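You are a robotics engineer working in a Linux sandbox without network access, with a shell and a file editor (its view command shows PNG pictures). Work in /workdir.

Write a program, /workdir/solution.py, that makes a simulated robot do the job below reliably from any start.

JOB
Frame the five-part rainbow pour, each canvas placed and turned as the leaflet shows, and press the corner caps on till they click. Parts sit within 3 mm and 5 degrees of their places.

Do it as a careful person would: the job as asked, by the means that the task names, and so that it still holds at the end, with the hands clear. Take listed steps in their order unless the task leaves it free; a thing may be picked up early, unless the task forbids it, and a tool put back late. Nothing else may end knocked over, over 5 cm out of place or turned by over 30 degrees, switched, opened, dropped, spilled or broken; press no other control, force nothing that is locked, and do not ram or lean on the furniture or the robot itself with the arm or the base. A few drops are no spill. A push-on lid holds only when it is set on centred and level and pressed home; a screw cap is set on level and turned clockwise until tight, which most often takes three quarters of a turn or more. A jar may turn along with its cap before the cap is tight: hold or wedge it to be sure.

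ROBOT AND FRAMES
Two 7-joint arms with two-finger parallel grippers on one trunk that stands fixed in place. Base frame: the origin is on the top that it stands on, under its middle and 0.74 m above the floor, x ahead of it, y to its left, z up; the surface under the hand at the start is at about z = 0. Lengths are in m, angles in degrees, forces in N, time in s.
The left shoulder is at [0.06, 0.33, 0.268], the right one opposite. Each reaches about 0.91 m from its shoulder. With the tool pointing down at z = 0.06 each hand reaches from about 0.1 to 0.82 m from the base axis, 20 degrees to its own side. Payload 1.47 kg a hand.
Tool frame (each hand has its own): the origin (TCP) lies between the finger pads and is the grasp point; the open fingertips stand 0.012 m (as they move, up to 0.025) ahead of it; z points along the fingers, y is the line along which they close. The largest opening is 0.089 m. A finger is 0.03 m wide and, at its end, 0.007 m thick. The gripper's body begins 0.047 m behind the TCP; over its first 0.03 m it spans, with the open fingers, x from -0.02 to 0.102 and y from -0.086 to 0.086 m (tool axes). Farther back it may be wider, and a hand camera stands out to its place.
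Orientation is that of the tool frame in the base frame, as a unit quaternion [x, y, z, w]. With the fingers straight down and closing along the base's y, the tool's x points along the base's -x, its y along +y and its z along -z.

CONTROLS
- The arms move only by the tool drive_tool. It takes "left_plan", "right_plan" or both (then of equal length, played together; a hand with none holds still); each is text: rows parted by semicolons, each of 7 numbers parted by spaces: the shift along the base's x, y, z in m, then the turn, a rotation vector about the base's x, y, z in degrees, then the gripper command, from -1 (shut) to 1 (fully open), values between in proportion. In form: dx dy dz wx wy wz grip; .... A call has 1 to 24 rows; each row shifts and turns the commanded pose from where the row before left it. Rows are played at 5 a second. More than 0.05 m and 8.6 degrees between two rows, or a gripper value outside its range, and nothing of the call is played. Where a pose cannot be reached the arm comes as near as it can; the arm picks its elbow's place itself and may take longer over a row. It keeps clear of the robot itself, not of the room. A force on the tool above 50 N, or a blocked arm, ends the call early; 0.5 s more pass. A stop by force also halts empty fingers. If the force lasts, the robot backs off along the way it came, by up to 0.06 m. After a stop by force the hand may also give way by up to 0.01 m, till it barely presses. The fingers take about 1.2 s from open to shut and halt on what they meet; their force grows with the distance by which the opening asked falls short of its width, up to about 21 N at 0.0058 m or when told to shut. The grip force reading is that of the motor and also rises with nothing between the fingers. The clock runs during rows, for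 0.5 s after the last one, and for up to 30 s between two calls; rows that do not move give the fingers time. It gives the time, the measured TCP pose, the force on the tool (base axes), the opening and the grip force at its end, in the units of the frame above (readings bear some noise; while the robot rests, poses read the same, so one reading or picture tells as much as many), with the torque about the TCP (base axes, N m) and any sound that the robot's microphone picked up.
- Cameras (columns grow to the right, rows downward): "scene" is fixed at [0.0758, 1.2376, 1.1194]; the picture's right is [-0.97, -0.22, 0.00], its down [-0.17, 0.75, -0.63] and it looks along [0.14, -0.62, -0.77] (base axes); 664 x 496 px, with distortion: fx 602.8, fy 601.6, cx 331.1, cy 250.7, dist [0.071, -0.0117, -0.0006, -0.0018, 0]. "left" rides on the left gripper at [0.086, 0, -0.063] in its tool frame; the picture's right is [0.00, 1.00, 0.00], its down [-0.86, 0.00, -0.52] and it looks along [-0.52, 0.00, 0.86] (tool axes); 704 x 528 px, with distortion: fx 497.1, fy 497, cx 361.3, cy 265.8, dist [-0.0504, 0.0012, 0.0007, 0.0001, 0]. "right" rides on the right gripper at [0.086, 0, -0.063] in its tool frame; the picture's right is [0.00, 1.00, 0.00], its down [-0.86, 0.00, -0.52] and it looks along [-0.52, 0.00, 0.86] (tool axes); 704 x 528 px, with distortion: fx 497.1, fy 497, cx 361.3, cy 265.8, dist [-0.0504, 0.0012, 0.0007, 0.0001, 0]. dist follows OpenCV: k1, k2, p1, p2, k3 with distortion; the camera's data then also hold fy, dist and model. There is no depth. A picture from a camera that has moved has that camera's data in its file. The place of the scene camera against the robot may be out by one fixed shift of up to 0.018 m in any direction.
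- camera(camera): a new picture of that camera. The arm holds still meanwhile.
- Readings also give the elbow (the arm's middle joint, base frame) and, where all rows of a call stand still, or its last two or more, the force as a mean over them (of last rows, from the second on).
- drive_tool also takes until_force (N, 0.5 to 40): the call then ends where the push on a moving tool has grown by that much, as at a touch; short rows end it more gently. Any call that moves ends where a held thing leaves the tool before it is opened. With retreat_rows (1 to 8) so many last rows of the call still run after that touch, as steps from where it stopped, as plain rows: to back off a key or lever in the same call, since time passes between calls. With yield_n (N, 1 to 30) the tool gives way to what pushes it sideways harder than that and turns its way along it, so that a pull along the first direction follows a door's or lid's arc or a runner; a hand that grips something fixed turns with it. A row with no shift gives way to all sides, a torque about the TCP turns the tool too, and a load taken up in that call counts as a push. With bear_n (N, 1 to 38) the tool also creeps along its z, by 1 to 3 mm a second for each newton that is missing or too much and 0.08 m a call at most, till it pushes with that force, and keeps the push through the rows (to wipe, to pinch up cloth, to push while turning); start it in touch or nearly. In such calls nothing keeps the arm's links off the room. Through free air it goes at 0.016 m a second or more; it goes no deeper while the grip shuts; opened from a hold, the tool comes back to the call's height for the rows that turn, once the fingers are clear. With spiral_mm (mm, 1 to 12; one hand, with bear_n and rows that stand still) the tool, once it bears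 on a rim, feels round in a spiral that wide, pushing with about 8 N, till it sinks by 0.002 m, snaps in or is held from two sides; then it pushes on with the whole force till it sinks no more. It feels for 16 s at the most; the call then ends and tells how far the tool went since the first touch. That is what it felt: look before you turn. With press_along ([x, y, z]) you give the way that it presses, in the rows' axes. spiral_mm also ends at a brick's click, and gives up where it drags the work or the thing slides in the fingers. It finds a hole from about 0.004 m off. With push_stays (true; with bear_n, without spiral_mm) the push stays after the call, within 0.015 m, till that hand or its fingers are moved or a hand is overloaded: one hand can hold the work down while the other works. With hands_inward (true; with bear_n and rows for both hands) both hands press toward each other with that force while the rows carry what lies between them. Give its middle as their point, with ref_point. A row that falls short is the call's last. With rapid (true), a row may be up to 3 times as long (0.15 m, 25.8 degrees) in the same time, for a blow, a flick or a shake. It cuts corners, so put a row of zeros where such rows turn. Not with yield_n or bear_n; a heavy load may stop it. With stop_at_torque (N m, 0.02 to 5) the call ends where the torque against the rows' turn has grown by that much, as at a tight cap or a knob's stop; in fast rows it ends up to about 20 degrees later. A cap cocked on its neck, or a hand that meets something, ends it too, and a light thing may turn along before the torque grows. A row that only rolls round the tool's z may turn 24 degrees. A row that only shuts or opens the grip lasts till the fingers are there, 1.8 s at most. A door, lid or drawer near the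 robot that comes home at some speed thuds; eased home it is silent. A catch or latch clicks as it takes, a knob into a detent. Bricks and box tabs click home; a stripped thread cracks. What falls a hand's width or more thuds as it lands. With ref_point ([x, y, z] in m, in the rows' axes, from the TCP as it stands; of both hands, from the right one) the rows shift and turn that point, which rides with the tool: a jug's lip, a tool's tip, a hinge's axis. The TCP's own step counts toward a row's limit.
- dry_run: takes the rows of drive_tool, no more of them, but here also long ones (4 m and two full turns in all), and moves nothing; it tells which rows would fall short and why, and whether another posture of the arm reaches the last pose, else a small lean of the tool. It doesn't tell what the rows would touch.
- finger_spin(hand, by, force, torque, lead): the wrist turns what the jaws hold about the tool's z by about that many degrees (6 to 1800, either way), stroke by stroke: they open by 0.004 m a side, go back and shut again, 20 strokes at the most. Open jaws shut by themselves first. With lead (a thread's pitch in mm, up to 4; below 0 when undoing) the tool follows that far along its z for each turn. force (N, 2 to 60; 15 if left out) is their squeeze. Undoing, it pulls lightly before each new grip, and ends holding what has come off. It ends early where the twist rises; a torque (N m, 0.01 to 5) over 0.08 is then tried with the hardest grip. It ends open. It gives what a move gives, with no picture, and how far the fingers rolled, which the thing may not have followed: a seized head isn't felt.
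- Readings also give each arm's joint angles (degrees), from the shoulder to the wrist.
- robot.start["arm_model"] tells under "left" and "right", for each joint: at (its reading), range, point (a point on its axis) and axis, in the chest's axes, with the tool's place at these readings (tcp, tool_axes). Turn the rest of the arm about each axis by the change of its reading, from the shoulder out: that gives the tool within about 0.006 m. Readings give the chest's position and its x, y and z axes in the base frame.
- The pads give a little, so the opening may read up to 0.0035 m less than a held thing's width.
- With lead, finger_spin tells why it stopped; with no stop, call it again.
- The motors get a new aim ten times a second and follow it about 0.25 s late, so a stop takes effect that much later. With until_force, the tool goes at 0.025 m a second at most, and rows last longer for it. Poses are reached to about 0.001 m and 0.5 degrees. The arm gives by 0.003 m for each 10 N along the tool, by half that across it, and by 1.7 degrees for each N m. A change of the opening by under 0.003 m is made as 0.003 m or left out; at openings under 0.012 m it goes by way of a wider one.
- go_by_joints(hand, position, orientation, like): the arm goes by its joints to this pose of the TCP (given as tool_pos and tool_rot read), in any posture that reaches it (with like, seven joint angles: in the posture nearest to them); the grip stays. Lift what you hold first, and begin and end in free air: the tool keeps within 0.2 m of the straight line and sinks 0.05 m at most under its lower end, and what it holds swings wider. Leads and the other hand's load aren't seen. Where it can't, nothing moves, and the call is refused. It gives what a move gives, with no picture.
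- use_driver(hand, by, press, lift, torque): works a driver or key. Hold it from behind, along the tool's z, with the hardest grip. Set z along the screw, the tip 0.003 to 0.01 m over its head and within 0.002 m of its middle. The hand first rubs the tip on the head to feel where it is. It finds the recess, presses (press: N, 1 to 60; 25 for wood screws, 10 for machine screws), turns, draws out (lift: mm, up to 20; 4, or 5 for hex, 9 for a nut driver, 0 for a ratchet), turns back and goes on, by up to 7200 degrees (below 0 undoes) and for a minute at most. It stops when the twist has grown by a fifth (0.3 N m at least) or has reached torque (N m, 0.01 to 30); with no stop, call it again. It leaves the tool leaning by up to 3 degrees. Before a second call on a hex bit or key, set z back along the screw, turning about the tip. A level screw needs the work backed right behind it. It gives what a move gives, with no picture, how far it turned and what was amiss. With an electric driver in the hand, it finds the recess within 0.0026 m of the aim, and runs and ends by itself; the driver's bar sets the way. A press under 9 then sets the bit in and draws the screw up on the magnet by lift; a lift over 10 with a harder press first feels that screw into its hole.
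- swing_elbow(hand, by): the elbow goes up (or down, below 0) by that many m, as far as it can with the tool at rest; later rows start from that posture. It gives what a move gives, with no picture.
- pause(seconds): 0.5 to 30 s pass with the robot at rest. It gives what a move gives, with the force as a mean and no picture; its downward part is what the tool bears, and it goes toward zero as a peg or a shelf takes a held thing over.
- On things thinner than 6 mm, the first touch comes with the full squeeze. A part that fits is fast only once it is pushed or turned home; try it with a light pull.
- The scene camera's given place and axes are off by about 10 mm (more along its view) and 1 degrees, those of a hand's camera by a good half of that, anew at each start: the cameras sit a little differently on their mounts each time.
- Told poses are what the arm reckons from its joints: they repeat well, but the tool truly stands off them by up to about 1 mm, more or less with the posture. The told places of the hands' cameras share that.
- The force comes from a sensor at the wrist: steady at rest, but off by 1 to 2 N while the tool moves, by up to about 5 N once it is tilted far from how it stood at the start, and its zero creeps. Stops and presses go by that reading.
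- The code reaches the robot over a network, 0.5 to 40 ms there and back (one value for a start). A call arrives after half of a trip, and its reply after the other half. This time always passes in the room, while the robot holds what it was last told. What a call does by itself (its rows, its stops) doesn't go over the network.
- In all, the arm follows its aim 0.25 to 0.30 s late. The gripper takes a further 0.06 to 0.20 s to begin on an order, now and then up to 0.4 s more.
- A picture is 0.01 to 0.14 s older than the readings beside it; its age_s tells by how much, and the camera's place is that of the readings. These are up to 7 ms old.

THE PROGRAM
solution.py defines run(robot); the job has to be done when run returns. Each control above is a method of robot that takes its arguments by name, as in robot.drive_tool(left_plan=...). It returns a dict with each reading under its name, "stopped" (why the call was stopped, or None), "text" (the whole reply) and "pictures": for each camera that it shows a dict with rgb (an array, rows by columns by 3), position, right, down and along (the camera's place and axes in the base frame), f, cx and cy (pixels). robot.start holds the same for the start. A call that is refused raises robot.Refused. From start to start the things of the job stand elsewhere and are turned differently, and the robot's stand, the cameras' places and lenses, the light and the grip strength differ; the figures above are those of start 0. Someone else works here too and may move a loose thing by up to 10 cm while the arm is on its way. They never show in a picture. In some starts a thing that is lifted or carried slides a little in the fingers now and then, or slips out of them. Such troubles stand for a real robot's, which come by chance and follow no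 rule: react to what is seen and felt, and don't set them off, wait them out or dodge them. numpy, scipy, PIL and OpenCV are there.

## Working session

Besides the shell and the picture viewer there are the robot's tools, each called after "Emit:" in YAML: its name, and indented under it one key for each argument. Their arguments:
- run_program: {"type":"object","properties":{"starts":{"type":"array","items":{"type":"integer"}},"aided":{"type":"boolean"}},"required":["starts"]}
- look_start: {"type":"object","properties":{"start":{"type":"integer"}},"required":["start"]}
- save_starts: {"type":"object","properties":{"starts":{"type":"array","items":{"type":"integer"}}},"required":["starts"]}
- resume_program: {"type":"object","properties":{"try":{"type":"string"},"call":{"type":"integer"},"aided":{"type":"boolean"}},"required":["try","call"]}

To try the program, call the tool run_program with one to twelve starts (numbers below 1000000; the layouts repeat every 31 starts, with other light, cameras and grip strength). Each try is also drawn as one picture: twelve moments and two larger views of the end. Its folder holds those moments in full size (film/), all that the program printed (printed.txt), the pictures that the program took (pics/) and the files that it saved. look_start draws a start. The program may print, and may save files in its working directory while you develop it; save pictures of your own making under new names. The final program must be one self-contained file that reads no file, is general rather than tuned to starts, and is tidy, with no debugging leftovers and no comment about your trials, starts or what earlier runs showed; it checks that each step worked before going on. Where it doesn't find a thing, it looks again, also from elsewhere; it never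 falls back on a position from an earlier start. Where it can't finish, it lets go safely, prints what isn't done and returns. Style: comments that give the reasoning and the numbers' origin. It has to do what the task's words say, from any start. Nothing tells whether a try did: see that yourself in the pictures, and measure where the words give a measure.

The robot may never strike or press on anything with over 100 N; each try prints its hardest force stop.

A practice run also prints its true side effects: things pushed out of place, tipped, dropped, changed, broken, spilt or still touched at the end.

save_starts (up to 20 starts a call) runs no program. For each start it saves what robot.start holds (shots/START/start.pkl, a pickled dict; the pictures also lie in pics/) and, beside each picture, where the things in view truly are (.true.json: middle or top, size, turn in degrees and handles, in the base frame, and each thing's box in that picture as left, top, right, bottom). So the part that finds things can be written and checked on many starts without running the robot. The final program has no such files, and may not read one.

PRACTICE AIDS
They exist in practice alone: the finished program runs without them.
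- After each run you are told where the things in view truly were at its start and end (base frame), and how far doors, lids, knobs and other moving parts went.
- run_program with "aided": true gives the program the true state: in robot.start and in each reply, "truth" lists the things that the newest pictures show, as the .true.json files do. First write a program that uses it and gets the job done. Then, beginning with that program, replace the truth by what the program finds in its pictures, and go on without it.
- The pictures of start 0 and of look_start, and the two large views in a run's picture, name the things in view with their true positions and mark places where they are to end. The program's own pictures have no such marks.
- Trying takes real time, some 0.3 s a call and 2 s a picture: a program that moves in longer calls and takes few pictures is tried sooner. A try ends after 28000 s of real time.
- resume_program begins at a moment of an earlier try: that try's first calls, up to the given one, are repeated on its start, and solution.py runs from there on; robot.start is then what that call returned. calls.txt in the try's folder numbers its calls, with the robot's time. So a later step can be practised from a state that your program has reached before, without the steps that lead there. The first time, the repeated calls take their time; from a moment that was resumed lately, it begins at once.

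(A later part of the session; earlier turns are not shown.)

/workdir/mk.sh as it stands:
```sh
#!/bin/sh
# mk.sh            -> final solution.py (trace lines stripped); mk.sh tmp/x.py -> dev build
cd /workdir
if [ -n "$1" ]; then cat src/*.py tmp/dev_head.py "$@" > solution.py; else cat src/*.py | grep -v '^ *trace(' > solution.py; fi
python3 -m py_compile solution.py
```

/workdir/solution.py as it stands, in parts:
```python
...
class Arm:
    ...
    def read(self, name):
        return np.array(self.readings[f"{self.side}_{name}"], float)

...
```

```bash
cd /workdir; sed -n 1,240p src/80_job.py
```

```text
# ---------------------------------------------------------------- fitting the parts

# How high over its seat a part first meets its block or pins, and the turns that leave it alike.
ENTRY = {"canvas": BLOCK_TOP - BOARD_TOP, "long rail": PIN_TOP - BOARD_TOP,
         "short rail": PIN_TOP - BOARD_TOP - RAIL_HEIGHT / 2,
         "cap": PIN_TOP - BOARD_TOP - RAIL_HEIGHT}
# How high over its seat the firm grip ends. A canvas only sinks over its block once it has sprung
# back from the grip; a cap slips on freely till 2 mm are left, and would then slide in the fingers.
RELEASE = {"canvas": ENTRY["canvas"] - MM, "long rail": 0.5 * MM, "short rail": 0.5 * MM,
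           "cap": 2.5 * MM}
ALIKE = {"canvas": (0,), "long rail": (0, 180), "short rail": (0, 180), "cap": range(0, 360, 30)}
PROUD = 1.5 * MM  # a cap stands this high till it is pressed
# Circles (x, y, radius) round the arms' columns and the mast in which no hand can stand upright.
CROWDED = np.array([(*BASES[0], 0.165), (*BASES[1], 0.165), (0, 0, 0.125)])
# How far past its entry a part is eased by feel, and where (mm) it is tried while it bears on
# something. A cap: on a spiral with 1.2 mm between its points and its turns. A rail: to and fro
# across it, which also swings its second hole about the pin that the first has found.
EASED = {"long rail": 0.012, "short rail": 0.014, "cap": 0.0055}
SPIRAL = [0.19 * a * rot(2, a)[0, :2] for a in np.sqrt(12.6 * np.arange(1, 20))]
ZIGZAG = [(along, across) for along in (0, 1.2, -1.2) for across in (1, 2, 0.7, -0.7, -2, -1, 0)]


class Assembly(Handling):
    """Sets parts into their seats on the board."""

    def places(self, part, seat):
        return [self.table.board.pose @ seat.pose @ flat(0, 0, turn * DEG)
                for turn in ALIKE[part.kind]]

    def sight(self, arm, on_board):
        """Measure the held part and the board in one picture, so that the camera's own errors
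        drop out, and return the part's place."""
        view, table = arm.look(), self.table
        if not self.check_hold(arm, view):
            raise Setback(f"the {arm.part.name} does not lie in the fingers as it should")
        self.check_board(view)
        place = table.board.pose @ on_board
        if arm.part.kind == "cap":  # by now, little but the pin itself shows of the board
            pin = fit([view], [(PIN_END, ALONE)], place, spread(1, 1))
            trace("pin", pin.share, (inv(place) @ pin.pose)[:3, 3] / MM, pin.pose[:3, 3] / MM)
            if pin.share > 0.6:
                place = pin.pose
        return place

    def set_in(self, arm, seat, place):
        part, on_board = arm.part, inv(self.table.board.pose) @ place
        self.hover(arm, part, Grasp(0, inv(arm.hold)), place)
        place, clicks = self.sight(arm, on_board), arm.clicks
        outward = np.sign(on_board[:2, 1] @ on_board[:2, 3])  # for a rail, along its y
        for along in (0, 0) if part.kind == "cap" else (0, 0, 2, -2):
            arm.drive(raised(place, ENTRY[part.kind] + 0.014) @ inv(arm.hold))  # pin just in sight
            place = entered = self.sight(arm, on_board) @ flat(along * MM, 0)
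            if part.kind != "canvas":  # a block's rounded edges take a canvas from 2 mm off
                probes = SPIRAL if part.kind == "cap" else np.multiply(ZIGZAG, (1, outward))
                entered = self.ease(arm, place, probes)
            if entered is not None:
                break
        else:
            raise Setback(f"the {part.name} does not find its way onto the pins")
        arm.feel(raised(entered, RELEASE[part.kind]) @ inv(arm.hold), 6)
        height = (inv(place) @ arm.pose @ arm.hold)[2, 3]
        trace("down", (inv(place) @ arm.pose @ arm.hold)[:3, 3] / MM)
        if height > RELEASE[part.kind] + 3.5 * MM:
            raise Setback(f"the {part.name} does not go down into its place")
        if part.kind == "canvas":  # let go here, it might tip off its block as it springs back
            arm.grip(LIGHT_HOLD)
            arm.play(still=3)
            arm.play([raised(arm.aim, -5 * MM)], 0.002)
            arm.aim = arm.pose
        if part.kind == "long rail":  # set outward against its pins, it leaves the short rails room
            arm.drive(pose(1.6 * MM * outward * place[:3, 1]) @ arm.aim)
        self.let_go(arm, raised(place, PROUD * (part.kind == "cap")))
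        view = arm.look()
        seat.part, self.table.seated[part] = part, inv(self.table.board.pose) @ part.pose
        seat.pressed = arm.clicks > clicks  # a cap with an easy fit may have gone home already
        self.check_board(view)
        self.check_seat(seat, [view])

    def ease(self, arm, place, probes):
        """Ease the held part onto its pins; returns the place at which it went on, or None.

        A hole takes its pin from about 0.7 mm off, and the arm misses its aim by nearly as much.
        So the part goes down 2 mm at a time, and whenever it bears on something, it is rubbed
        about under a push of 3 N till it hangs free again. Rubbing also eases the load, so it has
        only found its way when the next step down is free as well.
        """
        kind, tried, at, down, was_free = arm.part.kind, 0, place, 2.2 * MM, True
        free = arm.line_up(raised(place, ENTRY[kind] + 3.5 * MM) @ inv(arm.hold))
        trace("above", (inv(place) @ arm.pose @ arm.hold)[:2, 3] / MM, yaw_of(inv(place) @ arm.pose @ arm.hold) / DEG)
        while down < EASED[kind]:
            load = arm.weigh(raised(at, ENTRY[kind] - down) @ inv(arm.hold)) - free
            trace("peck", tried, down / MM, (inv(raised(place, ENTRY[kind])) @ arm.pose @ arm.hold)[:3, 3] / MM, load[:3] @ place[:3, :3], load[3:] @ place[:3, 1])
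            # Resting, the readings scatter by 0.3 N and 0.03 N m. A pin that the hole's wall leans
            # on bears some load by friction. One end of a rail shows best by its torque: it bears
            # only 1 N before the rail swings in the fingers.
            most = 1 + 0.5 * norm(load[:2])
            if load[2] < most and (kind == "cap" or abs(load[3:] @ place[:3, 1]) < 0.08 * most):
                at = pose(0.3 * MM * load[:3] * (1, 1, 0)) @ at  # eased off the wall
                if was_free:
                    place, tried = at, 0
                was_free, down = True, down + 2 * MM
            elif tried < len(probes):
                was_free, at = False, place @ flat(*MM * probes[tried])
                tried, down = tried + 1, down + 0.4 * MM * np.clip(3 - load[2], -2, 2)
            else:
                arm.drive(raised(at, ENTRY[kind] + 3.5 * MM) @ inv(arm.hold))
                return None
        return at

    def check_seat(self, seat, views):
        """Make sure that a part lies in its seat, in doubt by more pictures from close by."""
        part, table = seat.part, self.table
        place = part.pose
        for _ in range(2):
            views = views or self.frame_views(carry(place, part.shape.rim(0.1, 0.01)),
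                                              0.16 + part.shape.half.max())
            several = len(views) > 1  # a single picture cannot tell height from place
            result = table.measure(part, views, part.leeway(1.2, 2 if several else 0.6, several),
                                   place, blur=0.3 * MM)
            trace("seat", part.name, result.share, np.concatenate(between(place, result.pose)) / spread(1, 1, 1, 1, 1, 1))
            upside_down = part.kind == "canvas" and any(is_reversed(view, place) for view in views)
            part.pose, views = result.pose, None
            if result.share > 0.5 and not upside_down and self.count_in(part, seat):
                return
        self.count_out(seat)
        table.lose(part)
        raise Setback(f"the {part.name} is not seen to sit in its place")

    def frame_views(self, points, distance):
        """Pictures from several sides, each camera's place corrected by where it sees the frame."""
        board, views = self.table.board, []
        for view in self.table.look_round(points, distance):
            result = self.table.measure(board, [view], spread(2, 2, 1, yaw=0.3))
            if result.share > 0.45:
                view.tool = board.pose @ inv(result.pose) @ view.tool
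                views.append(view)
        if not views:
            self.table.lose(board)
            raise Setback("the board is no longer where it was")
        return views

    def inspect(self, seats):
        """Go over a finished step and the canvases: setting one part in may unsettle another."""
        board = self.table.board
        views = self.frame_views(carry(board.pose, grid(span(0.17, 5), span(0.04, 2), 0.02)), 0.36)
        for seat in seats:
            seat.checked = False
            self.check_seat(seat, views)
            seat.checked = True

    def count_in(self, part, seat):
        """Take a part as seated if no corner of it is more than the task's 3 mm off."""
        table, proud = self.table, PROUD * (part.kind == "cap" and not seat.pressed)
        half = part.shape.half * (UP if part.kind == "cap" else 1)  # of a cap, its axis counts
        corners = box_corners(part.shape.centre, half)
        for place in self.places(part, seat):
            play = inv(raised(place, proud)) @ part.pose
            if not part.quarters and norm(carry(play, corners) - corners).max() < 3 * MM:
                x, y = np.clip(play[:2, 3], -0.6 * MM, 0.6 * MM)  # all that blocks and pins allow
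                seat.part, part.pose = part, place @ flat(x, y, z=proud)
                table.seated[part] = inv(table.board.pose) @ part.pose
                return True
        return False

    def count_out(self, seat):
        del self.table.seated[seat.part]
        seat.part, seat.pressed, seat.checked = None, False, False

    def make_room(self, seats):
        """Slide the frame off the robot if it lies too close for a hand or a rail at these seats.

        It goes by as little as will do, held by the middle canvas. Tells whether it was moved.
        """
        table, board = self.table, self.table.board
        places = np.array([(board.pose @ seat.pose)[:2, 3] for seat in seats])
        shifts = grid(np.arange(0, 0.24, 0.01), span(0.12, 25), 0)
        apart = norm((shifts[:, None, :2] + places)[:, :, None] - CROWDED[:, :2])
        rims = shifts[:, None] + carry(board.pose, board.shape.rim(0.02, PIN_TOP))
        lack = np.maximum((CROWDED[:, 2] - apart).max((1, 2)), 0.025 - table.room.gaps(rims).min(1))
        lack = np.maximum(lack, 0) + 0.05 * norm(shifts)
        better = [k for k in np.argsort(lack) if lack[k] < lack[np.argmin(norm(shifts))] - 0.012]
        shift = next((shifts[k] for k in better if table.slides_freely(shifts[k])), None)
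        handle = next((part for part in table.seated if part.colour == COLOURS[2]), None)
        if shift is None or handle is None:
            return False
        _, arm, grasp, _ = self.best_move(handle, [handle.pose], [pose(shift) @ handle.pose],
                                          ways=top_grasps(handle))
        if arm is None:
            return False
        trace("== slide", arm.side, shift / MM, grasp.cost)
        arm.grip(GRIPS["canvas"].loose)
        self.hover(arm, handle, grasp, handle.pose)
        self.check_board(arm.look())
        self.close_on(arm, handle, grasp, GRIPS["canvas"].tight)
        try:
            arm.drive(pose(shift) @ arm.aim, step=0.005, until_force=20)
        finally:
            table.put(board, flat(*(arm.pose - handle.pose @ grasp.tool)[:2, 3]) @ board.pose)
            arm.grip(GRIPS["canvas"].loose)
        arm.withdraw()
        self.check_board(arm.look())
        return True

    def press(self, seat):
        """Press a cap home with the shut fingertips, harder and harder till it clicks."""
        cap = seat.part
        _, arm, way, _ = self.best_move(cap, [cap.pose], ways=presses(cap))
        if arm is None:
            raise Setback("no arm gets at a cap to press it")
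        arm.grip(GRIPS["cap"].loose)
        self.hover(arm, cap, way, cap.pose)
        view = arm.look()
        self.check_board(view)
        seen = self.table.measure(cap, [view], spread(1, 1, 0.5))
        goal = (seen.pose if seen.share > 0.6 else cap.pose) @ way.tool
        arm.grip(0)
        high, clicks = arm.aim, arm.clicks
        arm.drive(raised(goal, 0.01))
        free, force = arm.line_up(raised(goal, 4 * MM))[:3], np.zeros(3)
        # Push fits take up to 35 N, and the robot stops by itself at 50 N. The arm gives by
        # 0.4 mm a newton along the tool; giving way sideways keeps the push straight.
        for _ in range(20):
            goal = pose((*(0.12 * MM * force[:2]), -min(2.5, 0.4 * (45 - norm(force))) * MM)) @ goal
            force = arm.weigh(goal)[:3] - free
            trace("press", way.cost, (arm.pose - cap.pose @ way.tool)[:3, 3] / MM, force)
            if norm(force) > (15 if arm.clicks > clicks else 42):  # after the click, quite home
                break
        arm.drive(raised(arm.pose, 6 * MM), high)
        if arm.clicks == clicks:
            seat.vain_presses += 1
            self.check_seat(seat, [])
            raise Setback("a cap did not click")
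        seat.pressed = True
        self.table.seated[cap] = seat.pose


# ---------------------------------------------------------------- the job
```

```bash
cd /workdir && ./mk.sh && wc -l solution.py && grep -n '.\{101,\}' solution.py; grep -n 'trace\|pickle\|DEV\|truth' solution.py; python3 -m pyflakes solution.py 2>&1 | head; python3 -c "import ast;ast.parse(open('solution.py').read())"; sed -n 1,30p solution.py; cp solution.py tmp/solution_067.py; df -h /workdir | tail -1
```

```text
2392 solution.py
python3.13: No module named pyflakes
"""Frames the rainbow pour in the leaflet's order: canvases, long rails, short rails, corner caps.

The two hands' cameras find the leaflet, the board and the parts by their colours, and measure them
by their outlines. Each part is measured again before it is picked up and once more in the fingers,
in one picture with its seat. Rails and caps are eased onto the pins by feel, and each cap is
pressed till it is heard to click. Every finished step is inspected before the next one begins.

There is no fixed sequence of moves. Job.advance does whatever the known state of the table calls
for. A check that fails raises a Setback and marks the thing in doubt as lost, so a part that has
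been moved, has slipped or has fallen over is looked for, set upright and brought anew.
"""
import collections
import functools
import itertools
import operator

import cv2
import numpy as np
from scipy.spatial.transform import Rotation

MM = 1e-3
DEG = np.pi / 180
UP = np.array([0.0, 0.0, 1.0])
first = operator.itemgetter(0)  # offers are tuples that begin with their cost or their worth


# ---------------------------------------------------------------- geometry
# A pose is a 4 x 4 matrix; lengths are in m and angles in radians.

def rot(axis, angle):
/dev/vda        252G   19G   63G  23% /
```

Emit:
run_program:
  starts: [104,105,106,107,108,109,110,111,112,113,114,115]
  aided: false

```text
start 104: the program ran to its end; ended at 817 s after 560 calls; force stops 0; side effects: none; picture: runs/067_start104/film.png
truly, at the start (base frame, m): frame backboard middle [0.235, 0.231, 0.02], turned -85.0 degrees; yellow mini canvas middle [0.348, 0.725, 0.008], turned -78.0 degrees; green mini canvas middle [0.406, -0.024, 0.008], turned -164.0 degrees; blue mini canvas middle [0.351, 0.609, 0.008], turned 108.0 degrees; purple mini canvas middle [0.543, 0.568, 0.008], turned -45.0 degrees; long frame rail middle [0.368, 0.242, 0.01], turned -89.0 degrees; short frame rail middle [0.163, 0.563, 0.01], turned -4.0 degrees; long frame rail middle [0.437, 0.309, 0.01], turned -86.0 degrees; short frame rail middle [0.286, -0.26, 0.01], turned -136.0 degrees; corner cap middle [0.08, 0.02, 0.008], turned 118.0 degrees; corner cap middle [0.498, -0.051, 0.008], turned 179.0 degrees; corner cap middle [0.474, 0.031, 0.008], turned 10.0 degrees; frame leaflet middle [0.614, 0.224, 0.133], turned -93.0 degrees; masking tape middle [0.67, -0.31, 0.013],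 turned -70.0 degrees
truly, at the end (base frame, m): frame backboard middle [0.3, 0.223, 0.02], turned -84.0 degrees; red mini canvas middle [0.287, 0.358, 0.019], turned -84.0 degrees; yellow mini canvas middle [0.293, 0.29, 0.019], turned -84.0 degrees; green mini canvas middle [0.3, 0.223, 0.019], turned -84.0 degrees; blue mini canvas middle [0.308, 0.155, 0.019], turned -84.0 degrees; purple mini canvas middle [0.314, 0.088, 0.019], turned -85.0 degrees; long frame rail middle [0.225, 0.216, 0.021], turned -84.0 degrees; short frame rail middle [0.318, 0.038, 0.021], turned -175.0 degrees; long frame rail middle [0.376, 0.231, 0.021], turned -84.0 degrees; short frame rail middle [0.282, 0.409, 0.021], turned -174.0 degrees; corner cap middle [0.208, 0.401, 0.039], turned 133.0 degrees; corner cap middle [0.393, 0.045, 0.039], turned -164.0 degrees; corner cap middle [0.244, 0.031, 0.039], turned 28.0 degrees; corner cap middle [0.357, 0.415, 0.039], turned 29.0 degrees
Setback: the long rail is no longer where it was
Setback: the long rail is no longer where it was
Setback: the long rail is no longer where it was
Setback: the long rail is no longer where it was
Setback: the long rail is no longer where it was
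The frame is finished.

start 105: the program ran to its end; ended at 611 s after 451 calls; force stops 0; side effects: none; picture: runs/067_start105/film.png
truly, at the start (base frame, m): frame backboard middle [0.305, -0.038, 0.02], turned -90.0 degrees; red mini canvas middle [0.59, -0.307, 0.008], turned -164.0 degrees; yellow mini canvas middle [0.32, 0.259, 0.008], turned -19.0 degrees; green mini canvas middle [0.41, -0.318, 0.008], turned -28.0 degrees; blue mini canvas middle [0.473, 0.22, 0.008], turned 177.0 degrees; purple mini canvas middle [0.424, 0.407, 0.008], turned -49.0 degrees; long frame rail middle [0.549, 0.15, 0.01], turned 90.0 degrees; short frame rail middle [0.111, 0.198, 0.01], turned 50.0 degrees; long frame rail middle [0.486, -0.052, 0.01], turned 93.0 degrees; short frame rail middle [0.136, 0.002, 0.01], turned 88.0 degrees; corner cap middle [0.478, -0.458, 0.008], turned 92.0 degrees; corner cap middle [0.328, -0.355, 0.008], turned 84.0 degrees; corner cap middle [0.495, -0.322, 0.008], turned -64.0 degrees; frame leaflet middle [0.689, 0.001, 0.133], turned -94.0 degrees; masking tape middle [0.72, -0.56, 0.013], turned -70.0 degrees
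truly, at the end (base frame, m): frame backboard middle [0.305, -0.038, 0.02], turned -90.0 degrees; red mini canvas middle [0.305, 0.098, 0.019], turned -90.0 degrees; yellow mini canvas middle [0.305, 0.03, 0.019], turned -90.0 degrees; green mini canvas middle [0.306, -0.038, 0.019], turned -90.0 degrees; blue mini canvas middle [0.305, -0.106, 0.019], turned -90.0 degrees; purple mini canvas middle [0.306, -0.174, 0.019], turned -90.0 degrees; long frame rail middle [0.23, -0.038, 0.021], turned 90.0 degrees; short frame rail middle [0.306, -0.224, 0.021], turned -180.0 degrees; long frame rail middle [0.381, -0.038, 0.021], turned -90.0 degrees; short frame rail middle [0.305, 0.148, 0.021], turned 0.0 degrees; corner cap middle [0.231, -0.224, 0.039], turned 31.0 degrees; corner cap middle [0.23, 0.148, 0.039], turned 71.0 degrees; corner cap middle [0.38, 0.148, 0.039], turned -175.0 degrees; corner cap middle [0.381, -0.224, 0.039], turned 56.0 degrees
The frame is finished.

start 106: the program ran to its end; ended at 578 s after 433 calls; force stops 0; side effects: none; picture: runs/067_start106/film.png
truly, at the start (base frame, m): frame backboard middle [0.327, 0.215, 0.02], turned -89.0 degrees; red mini canvas middle [0.196, -0.195, 0.008], turned 99.0 degrees; yellow mini canvas middle [0.449, 0.676, 0.008], turned -57.0 degrees; green mini canvas middle [0.502, -0.117, 0.008], turned -135.0 degrees; blue mini canvas middle [0.212, 0.679, 0.008], turned 24.0 degrees; purple mini canvas middle [0.528, 0.54, 0.008], turned 45.0 degrees; long frame rail middle [0.544, 0.225, 0.01], turned -90.0 degrees; short frame rail middle [0.161, 0.462, 0.01], turned -56.0 degrees; long frame rail middle [0.479, 0.225, 0.01], turned -89.0 degrees; short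 frame rail middle [0.47, -0.225, 0.01], turned 170.0 degrees; corner cap middle [0.368, -0.052, 0.008], turned 21.0 degrees; corner cap middle [0.312, -0.128, 0.008], turned 147.0 degrees; corner cap middle [0.196, -0.133, 0.008], turned -172.0 degrees; corner cap middle [0.136, -0.033, 0.008], turned -98.0 degrees; frame leaflet middle [0.671, 0.221, 0.133], turned -89.0 degrees; masking tape middle [0.72, -0.36, 0.013], turned -70.0 degrees
truly, at the end (base frame, m): frame backboard middle [0.328, 0.215, 0.02], turned -89.0 degrees; red mini canvas middle [0.327, 0.351, 0.019], turned -89.0 degrees; yellow mini canvas middle [0.328, 0.283, 0.019], turned -89.0 degrees; green mini canvas middle [0.328, 0.215, 0.019], turned -90.0 degrees; blue mini canvas middle [0.329, 0.147, 0.019], turned -90.0 degrees; purple mini canvas middle [0.33, 0.079, 0.019], turned -90.0 degrees; long frame rail middle [0.252, 0.214, 0.021], turned 91.0 degrees; short frame rail middle [0.326, 0.402, 0.021], turned 1.0 degrees; long frame rail middle [0.403, 0.215, 0.021], turned -89.0 degrees; short frame rail middle [0.329, 0.029, 0.021], turned -179.0 degrees; corner cap middle [0.401, 0.402, 0.039], turned 83.0 degrees; corner cap middle [0.254, 0.029, 0.039], turned -25.0 degrees; corner cap middle [0.404, 0.03, 0.039], turned 79.0 degrees; corner cap middle [0.251, 0.401, 0.039], turned -70.0 degrees
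The frame is finished.

start 107: the program ran to its end; ended at 850 s after 562 calls; force stops 0; side effects: none; picture: runs/067_start107/film.png
truly, at the start (base frame, m): frame backboard middle [0.308, 0.182, 0.02], turned -93.0 degrees; red mini canvas middle [0.384, -0.305, 0.008], turned 20.0 degrees; yellow mini canvas middle [0.318, 0.46, 0.008], turned 82.0 degrees; green mini canvas middle [0.241, -0.22, 0.008], turned -151.0 degrees; blue mini canvas middle [0.357, 0.612, 0.008], turned -136.0 degrees; purple mini canvas middle [0.641, 0.444, 0.008], turned -120.0 degrees; long frame rail middle [0.435, 0.2, 0.01], turned -90.0 degrees; short frame rail middle [0.115, 0.449, 0.01], turned -22.0 degrees; long frame rail middle [0.482, 0.212, 0.01], turned 89.0 degrees; short frame rail middle [0.262, -0.093, 0.01], turned -21.0 degrees; corner cap middle [0.107, -0.019, 0.008], turned 7.0 degrees; corner cap middle [0.464, -0.085, 0.008], turned -123.0 degrees; corner cap middle [0.425, -0.094, 0.008], turned 50.0 degrees; corner cap middle [0.501, -0.034, 0.008], turned -140.0 degrees; frame leaflet middle [0.67, 0.129, 0.133], turned -86.0 degrees; masking tape middle [0.72, -0.36, 0.013], turned -70.0 degrees
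truly, at the end (base frame, m): frame backboard middle [0.308, 0.182, 0.02], turned -93.0 degrees; red mini canvas middle [0.315, 0.317, 0.019], turned -93.0 degrees; yellow mini canvas middle [0.312, 0.249, 0.019], turned -93.0 degrees; green mini canvas middle [0.309, 0.182, 0.019], turned -93.0 degrees; blue mini canvas middle [0.305, 0.114, 0.019], turned -93.0 degrees; purple mini canvas middle [0.301, 0.046, 0.019], turned -93.0 degrees; long frame rail middle [0.232, 0.186, 0.021], turned -93.0 degrees; short frame rail middle [0.319, 0.368, 0.021], turned -3.0 degrees; long frame rail middle [0.383, 0.177, 0.021], turned -93.0 degrees; short frame rail middle [0.298, -0.005, 0.021], turned 177.0 degrees; corner cap middle [0.244, 0.372, 0.039], turned 32.0 degrees; corner cap middle [0.372, -0.008, 0.039], turned 138.0 degrees; corner cap middle [0.223, 0.0, 0.039], turned 133.0 degrees; corner cap middle [0.393, 0.363, 0.039], turned 81.0 degrees
Setback: the fingers did not close on the blue canvas
Setback: left arm: stopped (left hand): the held thing left the tool; the commanded pose is now the measured one
Setback: left arm: stopped in row 3 (left hand): the held thing left the tool; the commanded pose is now the measured one
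Setback: left arm: stopped (left hand): the held thing left the tool; the commanded pose is now the measured one
Setback: the cap is no longer where it was
The frame is finished.

start 108: the program ran to its end; ended at 742 s after 523 calls; force stops 0; side effects: none; picture: runs/067_start108/film.png
truly, at the start (base frame, m): frame backboard middle [0.216, 0.21, 0.02], turned -94.0 degrees; red mini canvas middle [0.358, -0.213, 0.008], turned 121.0 degrees; yellow mini canvas middle [0.207, 0.517, 0.008], turned 124.0 degrees; green mini canvas middle [0.377, -0.116, 0.008], turned -100.0 degrees; blue mini canvas middle [0.212, 0.646, 0.008], turned 37.0 degrees; purple mini canvas middle [0.374, 0.666, 0.008], turned -47.0 degrees; long frame rail middle [0.405, 0.175, 0.01], turned -81.0 degrees; short frame rail middle [0.432, 0.465, 0.01], turned 14.0 degrees; long frame rail middle [0.505, 0.216, 0.01], turned -89.0 degrees; short frame rail middle [0.188, -0.054, 0.01], turned 6.0 degrees; corner cap middle [0.473, -0.213, 0.008], turned -154.0 degrees; corner cap middle [0.376, -0.056, 0.008], turned 98.0 degrees; corner cap middle [0.452, -0.049, 0.008], turned -70.0 degrees; frame leaflet middle [0.669, 0.319, 0.133], turned -96.0 degrees
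truly, at the end (base frame, m): frame backboard middle [0.268, 0.209, 0.02], turned -94.0 degrees; red mini canvas middle [0.277, 0.345, 0.019], turned -94.0 degrees; yellow mini canvas middle [0.272, 0.277, 0.019], turned -94.0 degrees; green mini canvas middle [0.269, 0.209, 0.019], turned -94.0 degrees; blue mini canvas middle [0.263, 0.141, 0.019], turned -94.0 degrees; purple mini canvas middle [0.259, 0.074, 0.019], turned -94.0 degrees; long frame rail middle [0.344, 0.205, 0.021], turned -94.0 degrees; short frame rail middle [0.256, 0.024, 0.021], turned -4.0 degrees; long frame rail middle [0.193, 0.214, 0.021], turned -94.0 degrees; short frame rail middle [0.28, 0.395, 0.021], turned -4.0 degrees; corner cap middle [0.331, 0.019, 0.039], turned -119.0 degrees; corner cap middle [0.355, 0.39, 0.039], turned 47.0 degrees; corner cap middle [0.181, 0.029, 0.039], turned 46.0 degrees; corner cap middle [0.205, 0.4, 0.039], turned 119.0 degrees
Setback: left arm: stopped (left hand): the held thing left the tool; the commanded pose is now the measured one
Setback: the fingers met something on their way down to the blue canvas
The frame is finished.

start 109: the program ran to its end; ended at 702 s after 498 calls; force stops 0; side effects: none; picture: runs/067_start109/film.png
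truly, at the start (base frame, m): frame backboard middle [0.244, 0.205, 0.02], turned -98.0 degrees; red mini canvas middle [0.485, -0.205, 0.008], turned 67.0 degrees; yellow mini canvas middle [0.11, 0.503, 0.008], turned -138.0 degrees; green mini canvas middle [0.393, -0.074, 0.008], turned -2.0 degrees; blue mini canvas middle [0.246, 0.588, 0.008], turned -70.0 degrees; purple mini canvas middle [0.425, 0.535, 0.008], turned 64.0 degrees; long frame rail middle [0.385, 0.25, 0.01], turned -90.0 degrees; short frame rail middle [0.112, 0.714, 0.01], turned -159.0 degrees; long frame rail middle [0.463, 0.185, 0.01], turned -87.0 degrees; short frame rail middle [0.235, -0.088, 0.01], turned 29.0 degrees; corner cap middle [0.509, 0.13, 0.008], turned 107.0 degrees; corner cap middle [0.515, -0.093, 0.008], turned 34.0 degrees; corner cap middle [0.236, -0.271, 0.008], turned -55.0 degrees; corner cap middle [0.114, -0.077, 0.008], turned -165.0 degrees; masking tape middle [0.67, -0.31, 0.013], turned -70.0 degrees; frame leaflet middle [0.645, 0.384, 0.133], turned -86.0 degrees
truly, at the end (base frame, m): frame backboard middle [0.244, 0.205, 0.02], turned -98.0 degrees; red mini canvas middle [0.264, 0.339, 0.019], turned -98.0 degrees; yellow mini canvas middle [0.254, 0.272, 0.019], turned -98.0 degrees; green mini canvas middle [0.244, 0.205, 0.019], turned -98.0 degrees; blue mini canvas middle [0.235, 0.137, 0.019], turned -98.0 degrees; purple mini canvas middle [0.225, 0.07, 0.019], turned -98.0 degrees; long frame rail middle [0.319, 0.194, 0.021], turned -98.0 degrees; short frame rail middle [0.271, 0.389, 0.021], turned 172.0 degrees; long frame rail middle [0.169, 0.215, 0.021], turned -98.0 degrees; short frame rail middle [0.217, 0.02, 0.021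], turned -8.0 degrees; corner cap middle [0.291, 0.01, 0.039], turned -9.0 degrees; corner cap middle [0.345, 0.378, 0.039], turned -24.0 degrees; corner cap middle [0.143, 0.031, 0.039], turned -157.0 degrees; corner cap middle [0.197, 0.4, 0.039], turned -99.0 degrees
The frame is finished.

start 110: the program ran to its end; ended at 616 s after 460 calls; force stops 0; side effects: none; picture: runs/067_start110/film.png
truly, at the start (base frame, m): frame backboard middle [0.377, -0.213, 0.02], turned -44.0 degrees; red mini canvas middle [0.621, -0.459, 0.008], turned 172.0 degrees; yellow mini canvas middle [0.011, -0.163, 0.008], turned -24.0 degrees; green mini canvas middle [0.429, -0.651, 0.008], turned 15.0 degrees; blue mini canvas middle [0.19, -0.029, 0.008], turned 123.0 degrees; purple mini canvas middle [0.156, 0.147, 0.008], turned 54.0 degrees; long frame rail middle [0.493, -0.104, 0.01], turned -46.0 degrees; short frame rail middle [0.28, 0.189, 0.01], turned -74.0 degrees; long frame rail middle [0.512, -0.048, 0.01], turned -46.0 degrees; short frame rail middle [0.32, -0.456, 0.01], turned -18.0 degrees; corner cap middle [0.71, -0.358, 0.008], turned -13.0 degrees; corner cap middle [0.611, -0.281, 0.008], turned -62.0 degrees; corner cap middle [0.771, -0.315, 0.008], turned -52.0 degrees; corner cap middle [0.754, -0.258, 0.008], turned 20.0 degrees; frame leaflet middle [0.623, 0.029, 0.133], turned -46.0 degrees
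truly, at the end (base frame, m): frame backboard middle [0.378, -0.214, 0.02], turned -44.0 degrees; red mini canvas middle [0.281, -0.119, 0.019], turned -44.0 degrees; yellow mini canvas middle [0.329, -0.166, 0.019], turned -45.0 degrees; green mini canvas middle [0.378, -0.214, 0.019], turned -44.0 degrees; blue mini canvas middle [0.427, -0.261, 0.019], turned -44.0 degrees; purple mini canvas middle [0.475, -0.309, 0.019], turned -44.0 degrees; long frame rail middle [0.43, -0.16, 0.021], turned 136.0 degrees; short frame rail middle [0.245, -0.084, 0.021], turned 46.0 degrees; long frame rail middle [0.325, -0.267, 0.021], turned -44.0 degrees; short frame rail middle [0.511, -0.344, 0.021], turned 45.0 degrees; corner cap middle [0.563, -0.29, 0.039], turned 106.0 degrees; corner cap middle [0.458, -0.398, 0.039], turned 70.0 degrees; corner cap middle [0.193, -0.137, 0.039], turned -78.0 degrees; corner cap middle [0.298, -0.03, 0.039], turned -102.0 degrees
The frame is finished.

start 111: the program ran to its end; ended at 678 s after 496 calls; force stops 0; side effects: none; picture: runs/067_start111/film.png
truly, at the start (base frame, m): frame backboard middle [0.248, 0.194, 0.02], turned -95.0 degrees; red mini canvas middle [0.379, -0.171, 0.008], turned 64.0 degrees; green mini canvas middle [0.505, -0.151, 0.008], turned 48.0 degrees; blue mini canvas middle [0.41, 0.684, 0.008], turned 44.0 degrees; purple mini canvas middle [0.288, 0.642, 0.008], turned 178.0 degrees; long frame rail middle [0.387, 0.203, 0.01], turned -90.0 degrees; short frame rail middle [0.331, 0.46, 0.01], turned -8.0 degrees; long frame rail middle [0.487, 0.193, 0.01], turned -90.0 degrees; short frame rail middle [0.206, -0.078, 0.01], turned -6.0 degrees; corner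 cap middle [0.13, -0.14, 0.008], turned 83.0 degrees; corner cap middle [0.052, -0.189, 0.008], turned -152.0 degrees; corner cap middle [0.196, -0.25, 0.008], turned -152.0 degrees; corner cap middle [0.453, 0.068, 0.008], turned -87.0 degrees; frame leaflet middle [0.64, 0.265, 0.133], turned -99.0 degrees; masking tape middle [0.72, -0.36, 0.013], turned -70.0 degrees
truly, at the end (base frame, m): frame backboard middle [0.264, 0.212, 0.02], turned -95.0 degrees; red mini canvas middle [0.276, 0.347, 0.019], turned -95.0 degrees; yellow mini canvas middle [0.27, 0.279, 0.019], turned -95.0 degrees; green mini canvas middle [0.265, 0.212, 0.019], turned -95.0 degrees; blue mini canvas middle [0.258, 0.144, 0.019], turned -95.0 degrees; purple mini canvas middle [0.252, 0.076, 0.019], turned -96.0 degrees; long frame rail middle [0.339, 0.205, 0.021], turned 85.0 degrees; short frame rail middle [0.246, 0.026, 0.021], turned -5.0 degrees; long frame rail middle [0.189, 0.218, 0.021], turned -95.0 degrees; short frame rail middle [0.281, 0.396, 0.021], turned -5.0 degrees; corner cap middle [0.321, 0.019, 0.039], turned 108.0 degrees; corner cap middle [0.207, 0.404, 0.039], turned -136.0 degrees; corner cap middle [0.172, 0.034, 0.039], turned 102.0 degrees; corner cap middle [0.356, 0.39, 0.039], turned -6.0 degrees
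Setback: the fingers did not close on the blue canvas
The frame is finished.

start 112: the program ran to its end; ended at 678 s after 479 calls; force stops 0; side effects: none; picture: runs/067_start112/film.png
truly, at the start (base frame, m): frame backboard middle [0.308, 0.111, 0.02], turned -90.0 degrees; red mini canvas middle [0.477, -0.223, 0.008], turned 176.0 degrees; yellow mini canvas middle [0.094, 0.495, 0.008], turned -24.0 degrees; green mini canvas middle [0.317, -0.222, 0.008], turned 9.0 degrees; blue mini canvas middle [0.211, 0.553, 0.008], turned -120.0 degrees; purple mini canvas middle [0.354, 0.399, 0.008], turned -28.0 degrees; long frame rail middle [0.424, 0.049, 0.01], turned -91.0 degrees; short frame rail middle [0.131, 0.031, 0.01], turned 100.0 degrees; long frame rail middle [0.527, 0.175, 0.01], turned -96.0 degrees; short frame rail middle [0.111, -0.167, 0.01], turned 51.0 degrees; corner cap middle [0.293, -0.402, 0.008], turned 97.0 degrees; corner cap middle [0.508, -0.104, 0.008], turned -154.0 degrees; corner cap middle [0.553, -0.202, 0.008], turned -58.0 degrees; corner cap middle [0.553, -0.081, 0.008], turned 93.0 degrees; frame leaflet middle [0.698, 0.031, 0.133], turned -87.0 degrees; masking tape middle [0.72, -0.51, 0.013], turned -70.0 degrees
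truly, at the end (base frame, m): frame backboard middle [0.308, 0.111, 0.02], turned -89.0 degrees; red mini canvas middle [0.306, 0.247, 0.019], turned -89.0 degrees; yellow mini canvas middle [0.307, 0.179, 0.019], turned -89.0 degrees; green mini canvas middle [0.308, 0.111, 0.019], turned -89.0 degrees; blue mini canvas middle [0.309, 0.043, 0.019], turned -89.0 degrees; purple mini canvas middle [0.31, -0.025, 0.019], turned -90.0 degrees; long frame rail middle [0.232, 0.11, 0.021], turned 91.0 degrees; short frame rail middle [0.31, -0.075, 0.021], turned -179.0 degrees; long frame rail middle [0.383, 0.111, 0.021], turned -89.0 degrees; short frame rail middle [0.306, 0.297, 0.021], turned -179.0 degrees; corner cap middle [0.231, 0.296, 0.039], turned 44.0 degrees; corner cap middle [0.385, -0.075, 0.039], turned 22.0 degrees; corner cap middle [0.235, -0.076, 0.039], turned 8.0 degrees; corner cap middle [0.381, 0.297, 0.039], turned -151.0 degrees
Setback: left arm: stopped in row 4 (left hand): the held thing left the tool; the commanded pose is now the measured one
The frame is finished.

start 113: the program ran to its end; ended at 675 s after 476 calls; force stops 0; side effects: none; picture: runs/067_start113/film.png
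truly, at the start (base frame, m): frame backboard middle [0.216, 0.277, 0.02], turned -91.0 degrees; red mini canvas middle [0.189, -0.05, 0.008], turned 104.0 degrees; yellow mini canvas middle [0.151, 0.74, 0.008], turned -123.0 degrees; green mini canvas middle [0.038, -0.122, 0.008], turned 115.0 degrees; blue mini canvas middle [0.242, 0.613, 0.008], turned -57.0 degrees; purple mini canvas middle [0.394, 0.521, 0.008], turned -19.0 degrees; long frame rail middle [0.359, 0.247, 0.01], turned -86.0 degrees; short frame rail middle [0.204, 0.52, 0.01], turned 7.0 degrees; long frame rail middle [0.417, 0.245, 0.01], turned -93.0 degrees; short frame rail middle [0.15, -0.244, 0.01], turned -4.0 degrees; corner cap middle [0.311, -0.001, 0.008], turned 154.0 degrees; corner cap middle [0.406, -0.004, 0.008], turned 150.0 degrees; corner cap middle [0.336, -0.117, 0.008], turned -44.0 degrees; corner cap middle [0.289, -0.048, 0.008], turned 40.0 degrees; frame leaflet middle [0.604, 0.196, 0.133], turned -78.0 degrees
truly, at the end (base frame, m): frame backboard middle [0.269, 0.23, 0.02], turned -90.0 degrees; red mini canvas middle [0.269, 0.366, 0.019], turned -90.0 degrees; yellow mini canvas middle [0.268, 0.298, 0.019], turned -90.0 degrees; green mini canvas middle [0.268, 0.23, 0.019], turned -90.0 degrees; blue mini canvas middle [0.27, 0.162, 0.019], turned -90.0 degrees; purple mini canvas middle [0.269, 0.095, 0.019], turned -90.0 degrees; long frame rail middle [0.344, 0.23, 0.021], turned -90.0 degrees; short frame rail middle [0.269, 0.044, 0.021], turned 180.0 degrees; long frame rail middle [0.193, 0.23, 0.021], turned -90.0 degrees; short frame rail middle [0.269, 0.416, 0.021], turned 0.0 degrees; corner cap middle [0.344, 0.416, 0.039], turned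 -28.0 degrees; corner cap middle [0.344, 0.044, 0.039], turned -22.0 degrees; corner cap middle [0.194, 0.416, 0.039], turned 43.0 degrees; corner cap middle [0.194, 0.044, 0.039], turned 114.0 degrees
The frame is finished.

start 114: the program ran to its end; ended at 590 s after 446 calls; force stops 0; side effects: none; picture: runs/067_start114/film.png
truly, at the start (base frame, m): frame backboard middle [0.321, 0.164, 0.02], turned -90.0 degrees; red mini canvas middle [0.569, -0.147, 0.008], turned -132.0 degrees; yellow mini canvas middle [0.309, 0.638, 0.008], turned -161.0 degrees; green mini canvas middle [0.44, -0.178, 0.008], turned 47.0 degrees; blue mini canvas middle [0.514, 0.575, 0.008], turned 4.0 degrees; purple mini canvas middle [0.395, 0.486, 0.008], turned 75.0 degrees; long frame rail middle [0.452, 0.165, 0.01], turned -91.0 degrees; short frame rail middle [0.237, 0.481, 0.01], turned -165.0 degrees; long frame rail middle [0.503, 0.172, 0.01], turned -87.0 degrees; short frame rail middle [0.557, 0.129, 0.01], turned 90.0 degrees; corner cap middle [0.263, -0.239, 0.008], turned -43.0 degrees; corner cap middle [0.498, -0.067, 0.008], turned 134.0 degrees; corner cap middle [0.304, -0.1, 0.008], turned -129.0 degrees; corner cap middle [0.165, 0.007, 0.008], turned -54.0 degrees; frame leaflet middle [0.698, 0.18, 0.133], turned -85.0 degrees
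truly, at the end (base frame, m): frame backboard middle [0.321, 0.164, 0.02], turned -90.0 degrees; red mini canvas middle [0.321, 0.3, 0.019], turned -90.0 degrees; yellow mini canvas middle [0.321, 0.232, 0.019], turned -90.0 degrees; green mini canvas middle [0.322, 0.164, 0.019], turned -90.0 degrees; blue mini canvas middle [0.322, 0.096, 0.019], turned -90.0 degrees; purple mini canvas middle [0.322, 0.029, 0.019], turned -90.0 degrees; long frame rail middle [0.245, 0.164, 0.021], turned 90.0 degrees; short frame rail middle [0.321, 0.351, 0.021], turned 0.0 degrees; long frame rail middle [0.397, 0.164, 0.021], turned 90.0 degrees; short frame rail middle [0.321, -0.022, 0.021], turned 0.0 degrees; corner cap middle [0.246, 0.35, 0.039], turned -63.0 degrees; corner cap middle [0.246, -0.022, 0.039], turned 114.0 degrees; corner cap middle [0.396, 0.35, 0.039], turned 35.0 degrees; corner cap middle [0.396, -0.022, 0.039], turned -29.0 degrees
Setback: the fingers did not close on the purple canvas
Setback: left arm: stopped in row 4 (left hand): the held thing left the tool; the commanded pose is now the measured one
The frame is finished.

start 115: the program ran to its end; ended at 615 s after 448 calls; force stops 0; side effects: none; picture: runs/067_start115/film.png
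truly, at the start (base frame, m): frame backboard middle [0.317, 0.232, 0.02], turned -91.0 degrees; red mini canvas middle [0.596, -0.151, 0.008], turned -21.0 degrees; yellow mini canvas middle [0.289, 0.529, 0.008], turned -162.0 degrees; green mini canvas middle [0.077, -0.163, 0.008], turned 81.0 degrees; blue mini canvas middle [0.411, 0.646, 0.008], turned 7.0 degrees; purple mini canvas middle [0.391, 0.51, 0.008], turned -2.0 degrees; long frame rail middle [0.442, 0.229, 0.01], turned 93.0 degrees; short frame rail middle [0.151, 0.596, 0.01], turned 25.0 degrees; long frame rail middle [0.495, 0.169, 0.01], turned -90.0 degrees; short frame rail middle [0.138, 0.137, 0.01], turned -112.0 degrees; corner cap middle [0.495, -0.124, 0.008], turned 103.0 degrees; corner cap middle [0.09, -0.044, 0.008], turned -4.0 degrees; corner cap middle [0.421, -0.173, 0.008], turned 50.0 degrees; frame leaflet middle [0.624, 0.275, 0.133], turned -88.0 degrees
truly, at the end (base frame, m): frame backboard middle [0.317, 0.232, 0.02], turned -91.0 degrees; red mini canvas middle [0.32, 0.367, 0.019], turned -91.0 degrees; yellow mini canvas middle [0.318, 0.3, 0.019], turned -91.0 degrees; green mini canvas middle [0.317, 0.232, 0.019], turned -91.0 degrees; blue mini canvas middle [0.316, 0.164, 0.019], turned -91.0 degrees; purple mini canvas middle [0.313, 0.096, 0.019], turned -91.0 degrees; long frame rail middle [0.392, 0.231, 0.021], turned -91.0 degrees; short frame rail middle [0.312, 0.045, 0.021], turned 179.0 degrees; long frame rail middle [0.241, 0.233, 0.021], turned -91.0 degrees; short frame rail middle [0.321, 0.418, 0.021], turned -1.0 degrees; corner cap middle [0.396, 0.416, 0.039], turned 52.0 degrees; corner cap middle [0.387, 0.044, 0.039], turned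 17.0 degrees; corner cap middle [0.246, 0.42, 0.039], turned 65.0 degrees; corner cap middle [0.237, 0.048, 0.039], turned 94.0 degrees
The frame is finished.
```

```bash
cd /workdir
ls runs/067_start104 runs/067_start104/film; python3 - <<'E'
import cv2,glob,numpy as np
ims=[]
for s in range(104,116):
    f=sorted(glob.glob(f'runs/067_start{s}/pics/*_left.png')+glob.glob(f'runs/067_start{s}/pics/*_right.png'))
    im=cv2.resize(cv2.imread(f[-3]),None,fx=.5,fy=.5,interpolation=cv2.INTER_AREA);cv2.putText(im,str(s),(4,18),0,.6,(255,0,255),2);ims.append(im)
cv2.imwrite('tmp/a.png',np.vstack([np.hstack(ims[i:i+4]) for i in (0,4,8)]))
E
```

```text
runs/067_start104:
calls.txt
film
film.png
pics
printed.txt
solution.py

runs/067_start104/film:
00_0s.png
01_35s.png
02_60s.png
03_95s.png
04_142s.png
05_199s.png
06_248s.png
07_347s.png
08_479s.png
09_641s.png
10_712s.png
11_817s.png
```

View /workdir/tmp/a.png

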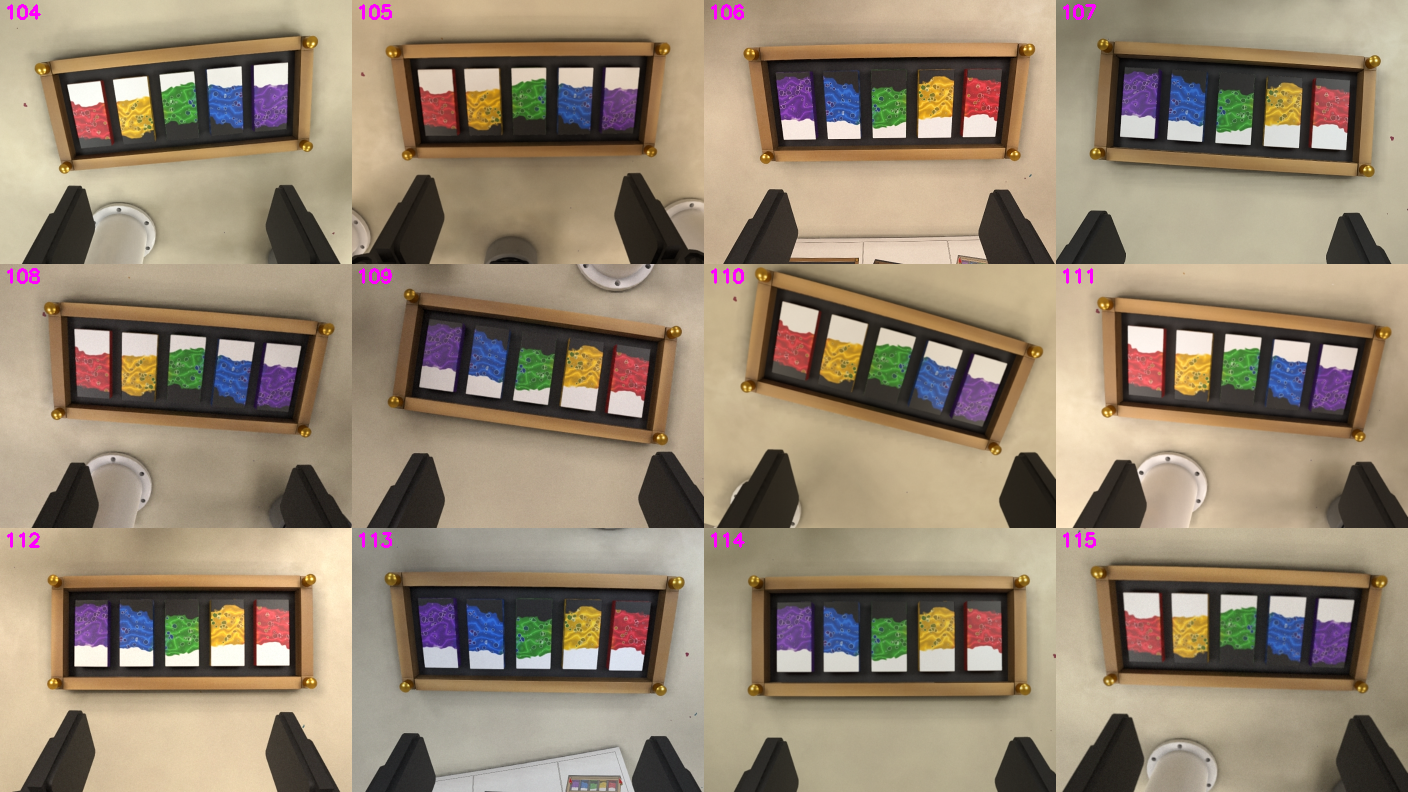

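```bash
cd /workdir; python3 - <<'E'
import cv2,glob,numpy as np,re
T={int(l.split()[0]):float(l.split()[1]) for l in open('runs/067_start104/calls.txt')}
f=sorted(glob.glob('runs/067_start104/pics/*_left.png')+glob.glob('runs/067_start104/pics/*_right.png'))
print(len(f));ims=[]
for k,x in list(enumerate(f))[42:90]:
    im=cv2.resize(cv2.imread(x),None,fx=.25,fy=.25,interpolation=cv2.INTER_AREA);cv2.putText(im,x.split('/')[-1][:5],(2,12),0,.45,(255,0,255),1);ims.append(im)
cv2.imwrite('tmp/a.png',np.vstack([np.hstack(ims[i:i+8]) for i in range(0,48,8)]))
E
```

```text
124
```

View /workdir/tmp/a.png

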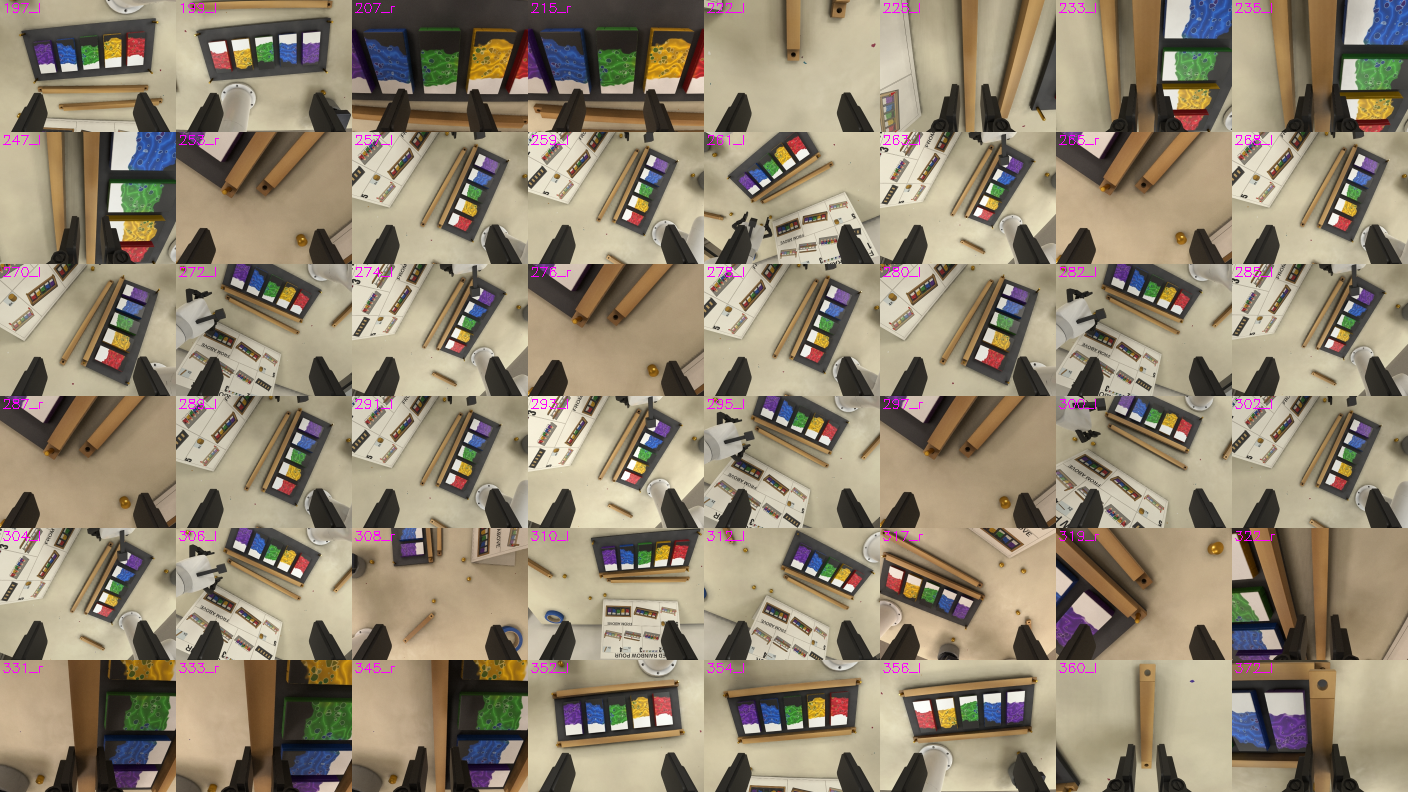

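```bash
cd /workdir; ./mk.sh tmp/e_job.py
```

```text
(no output)
```

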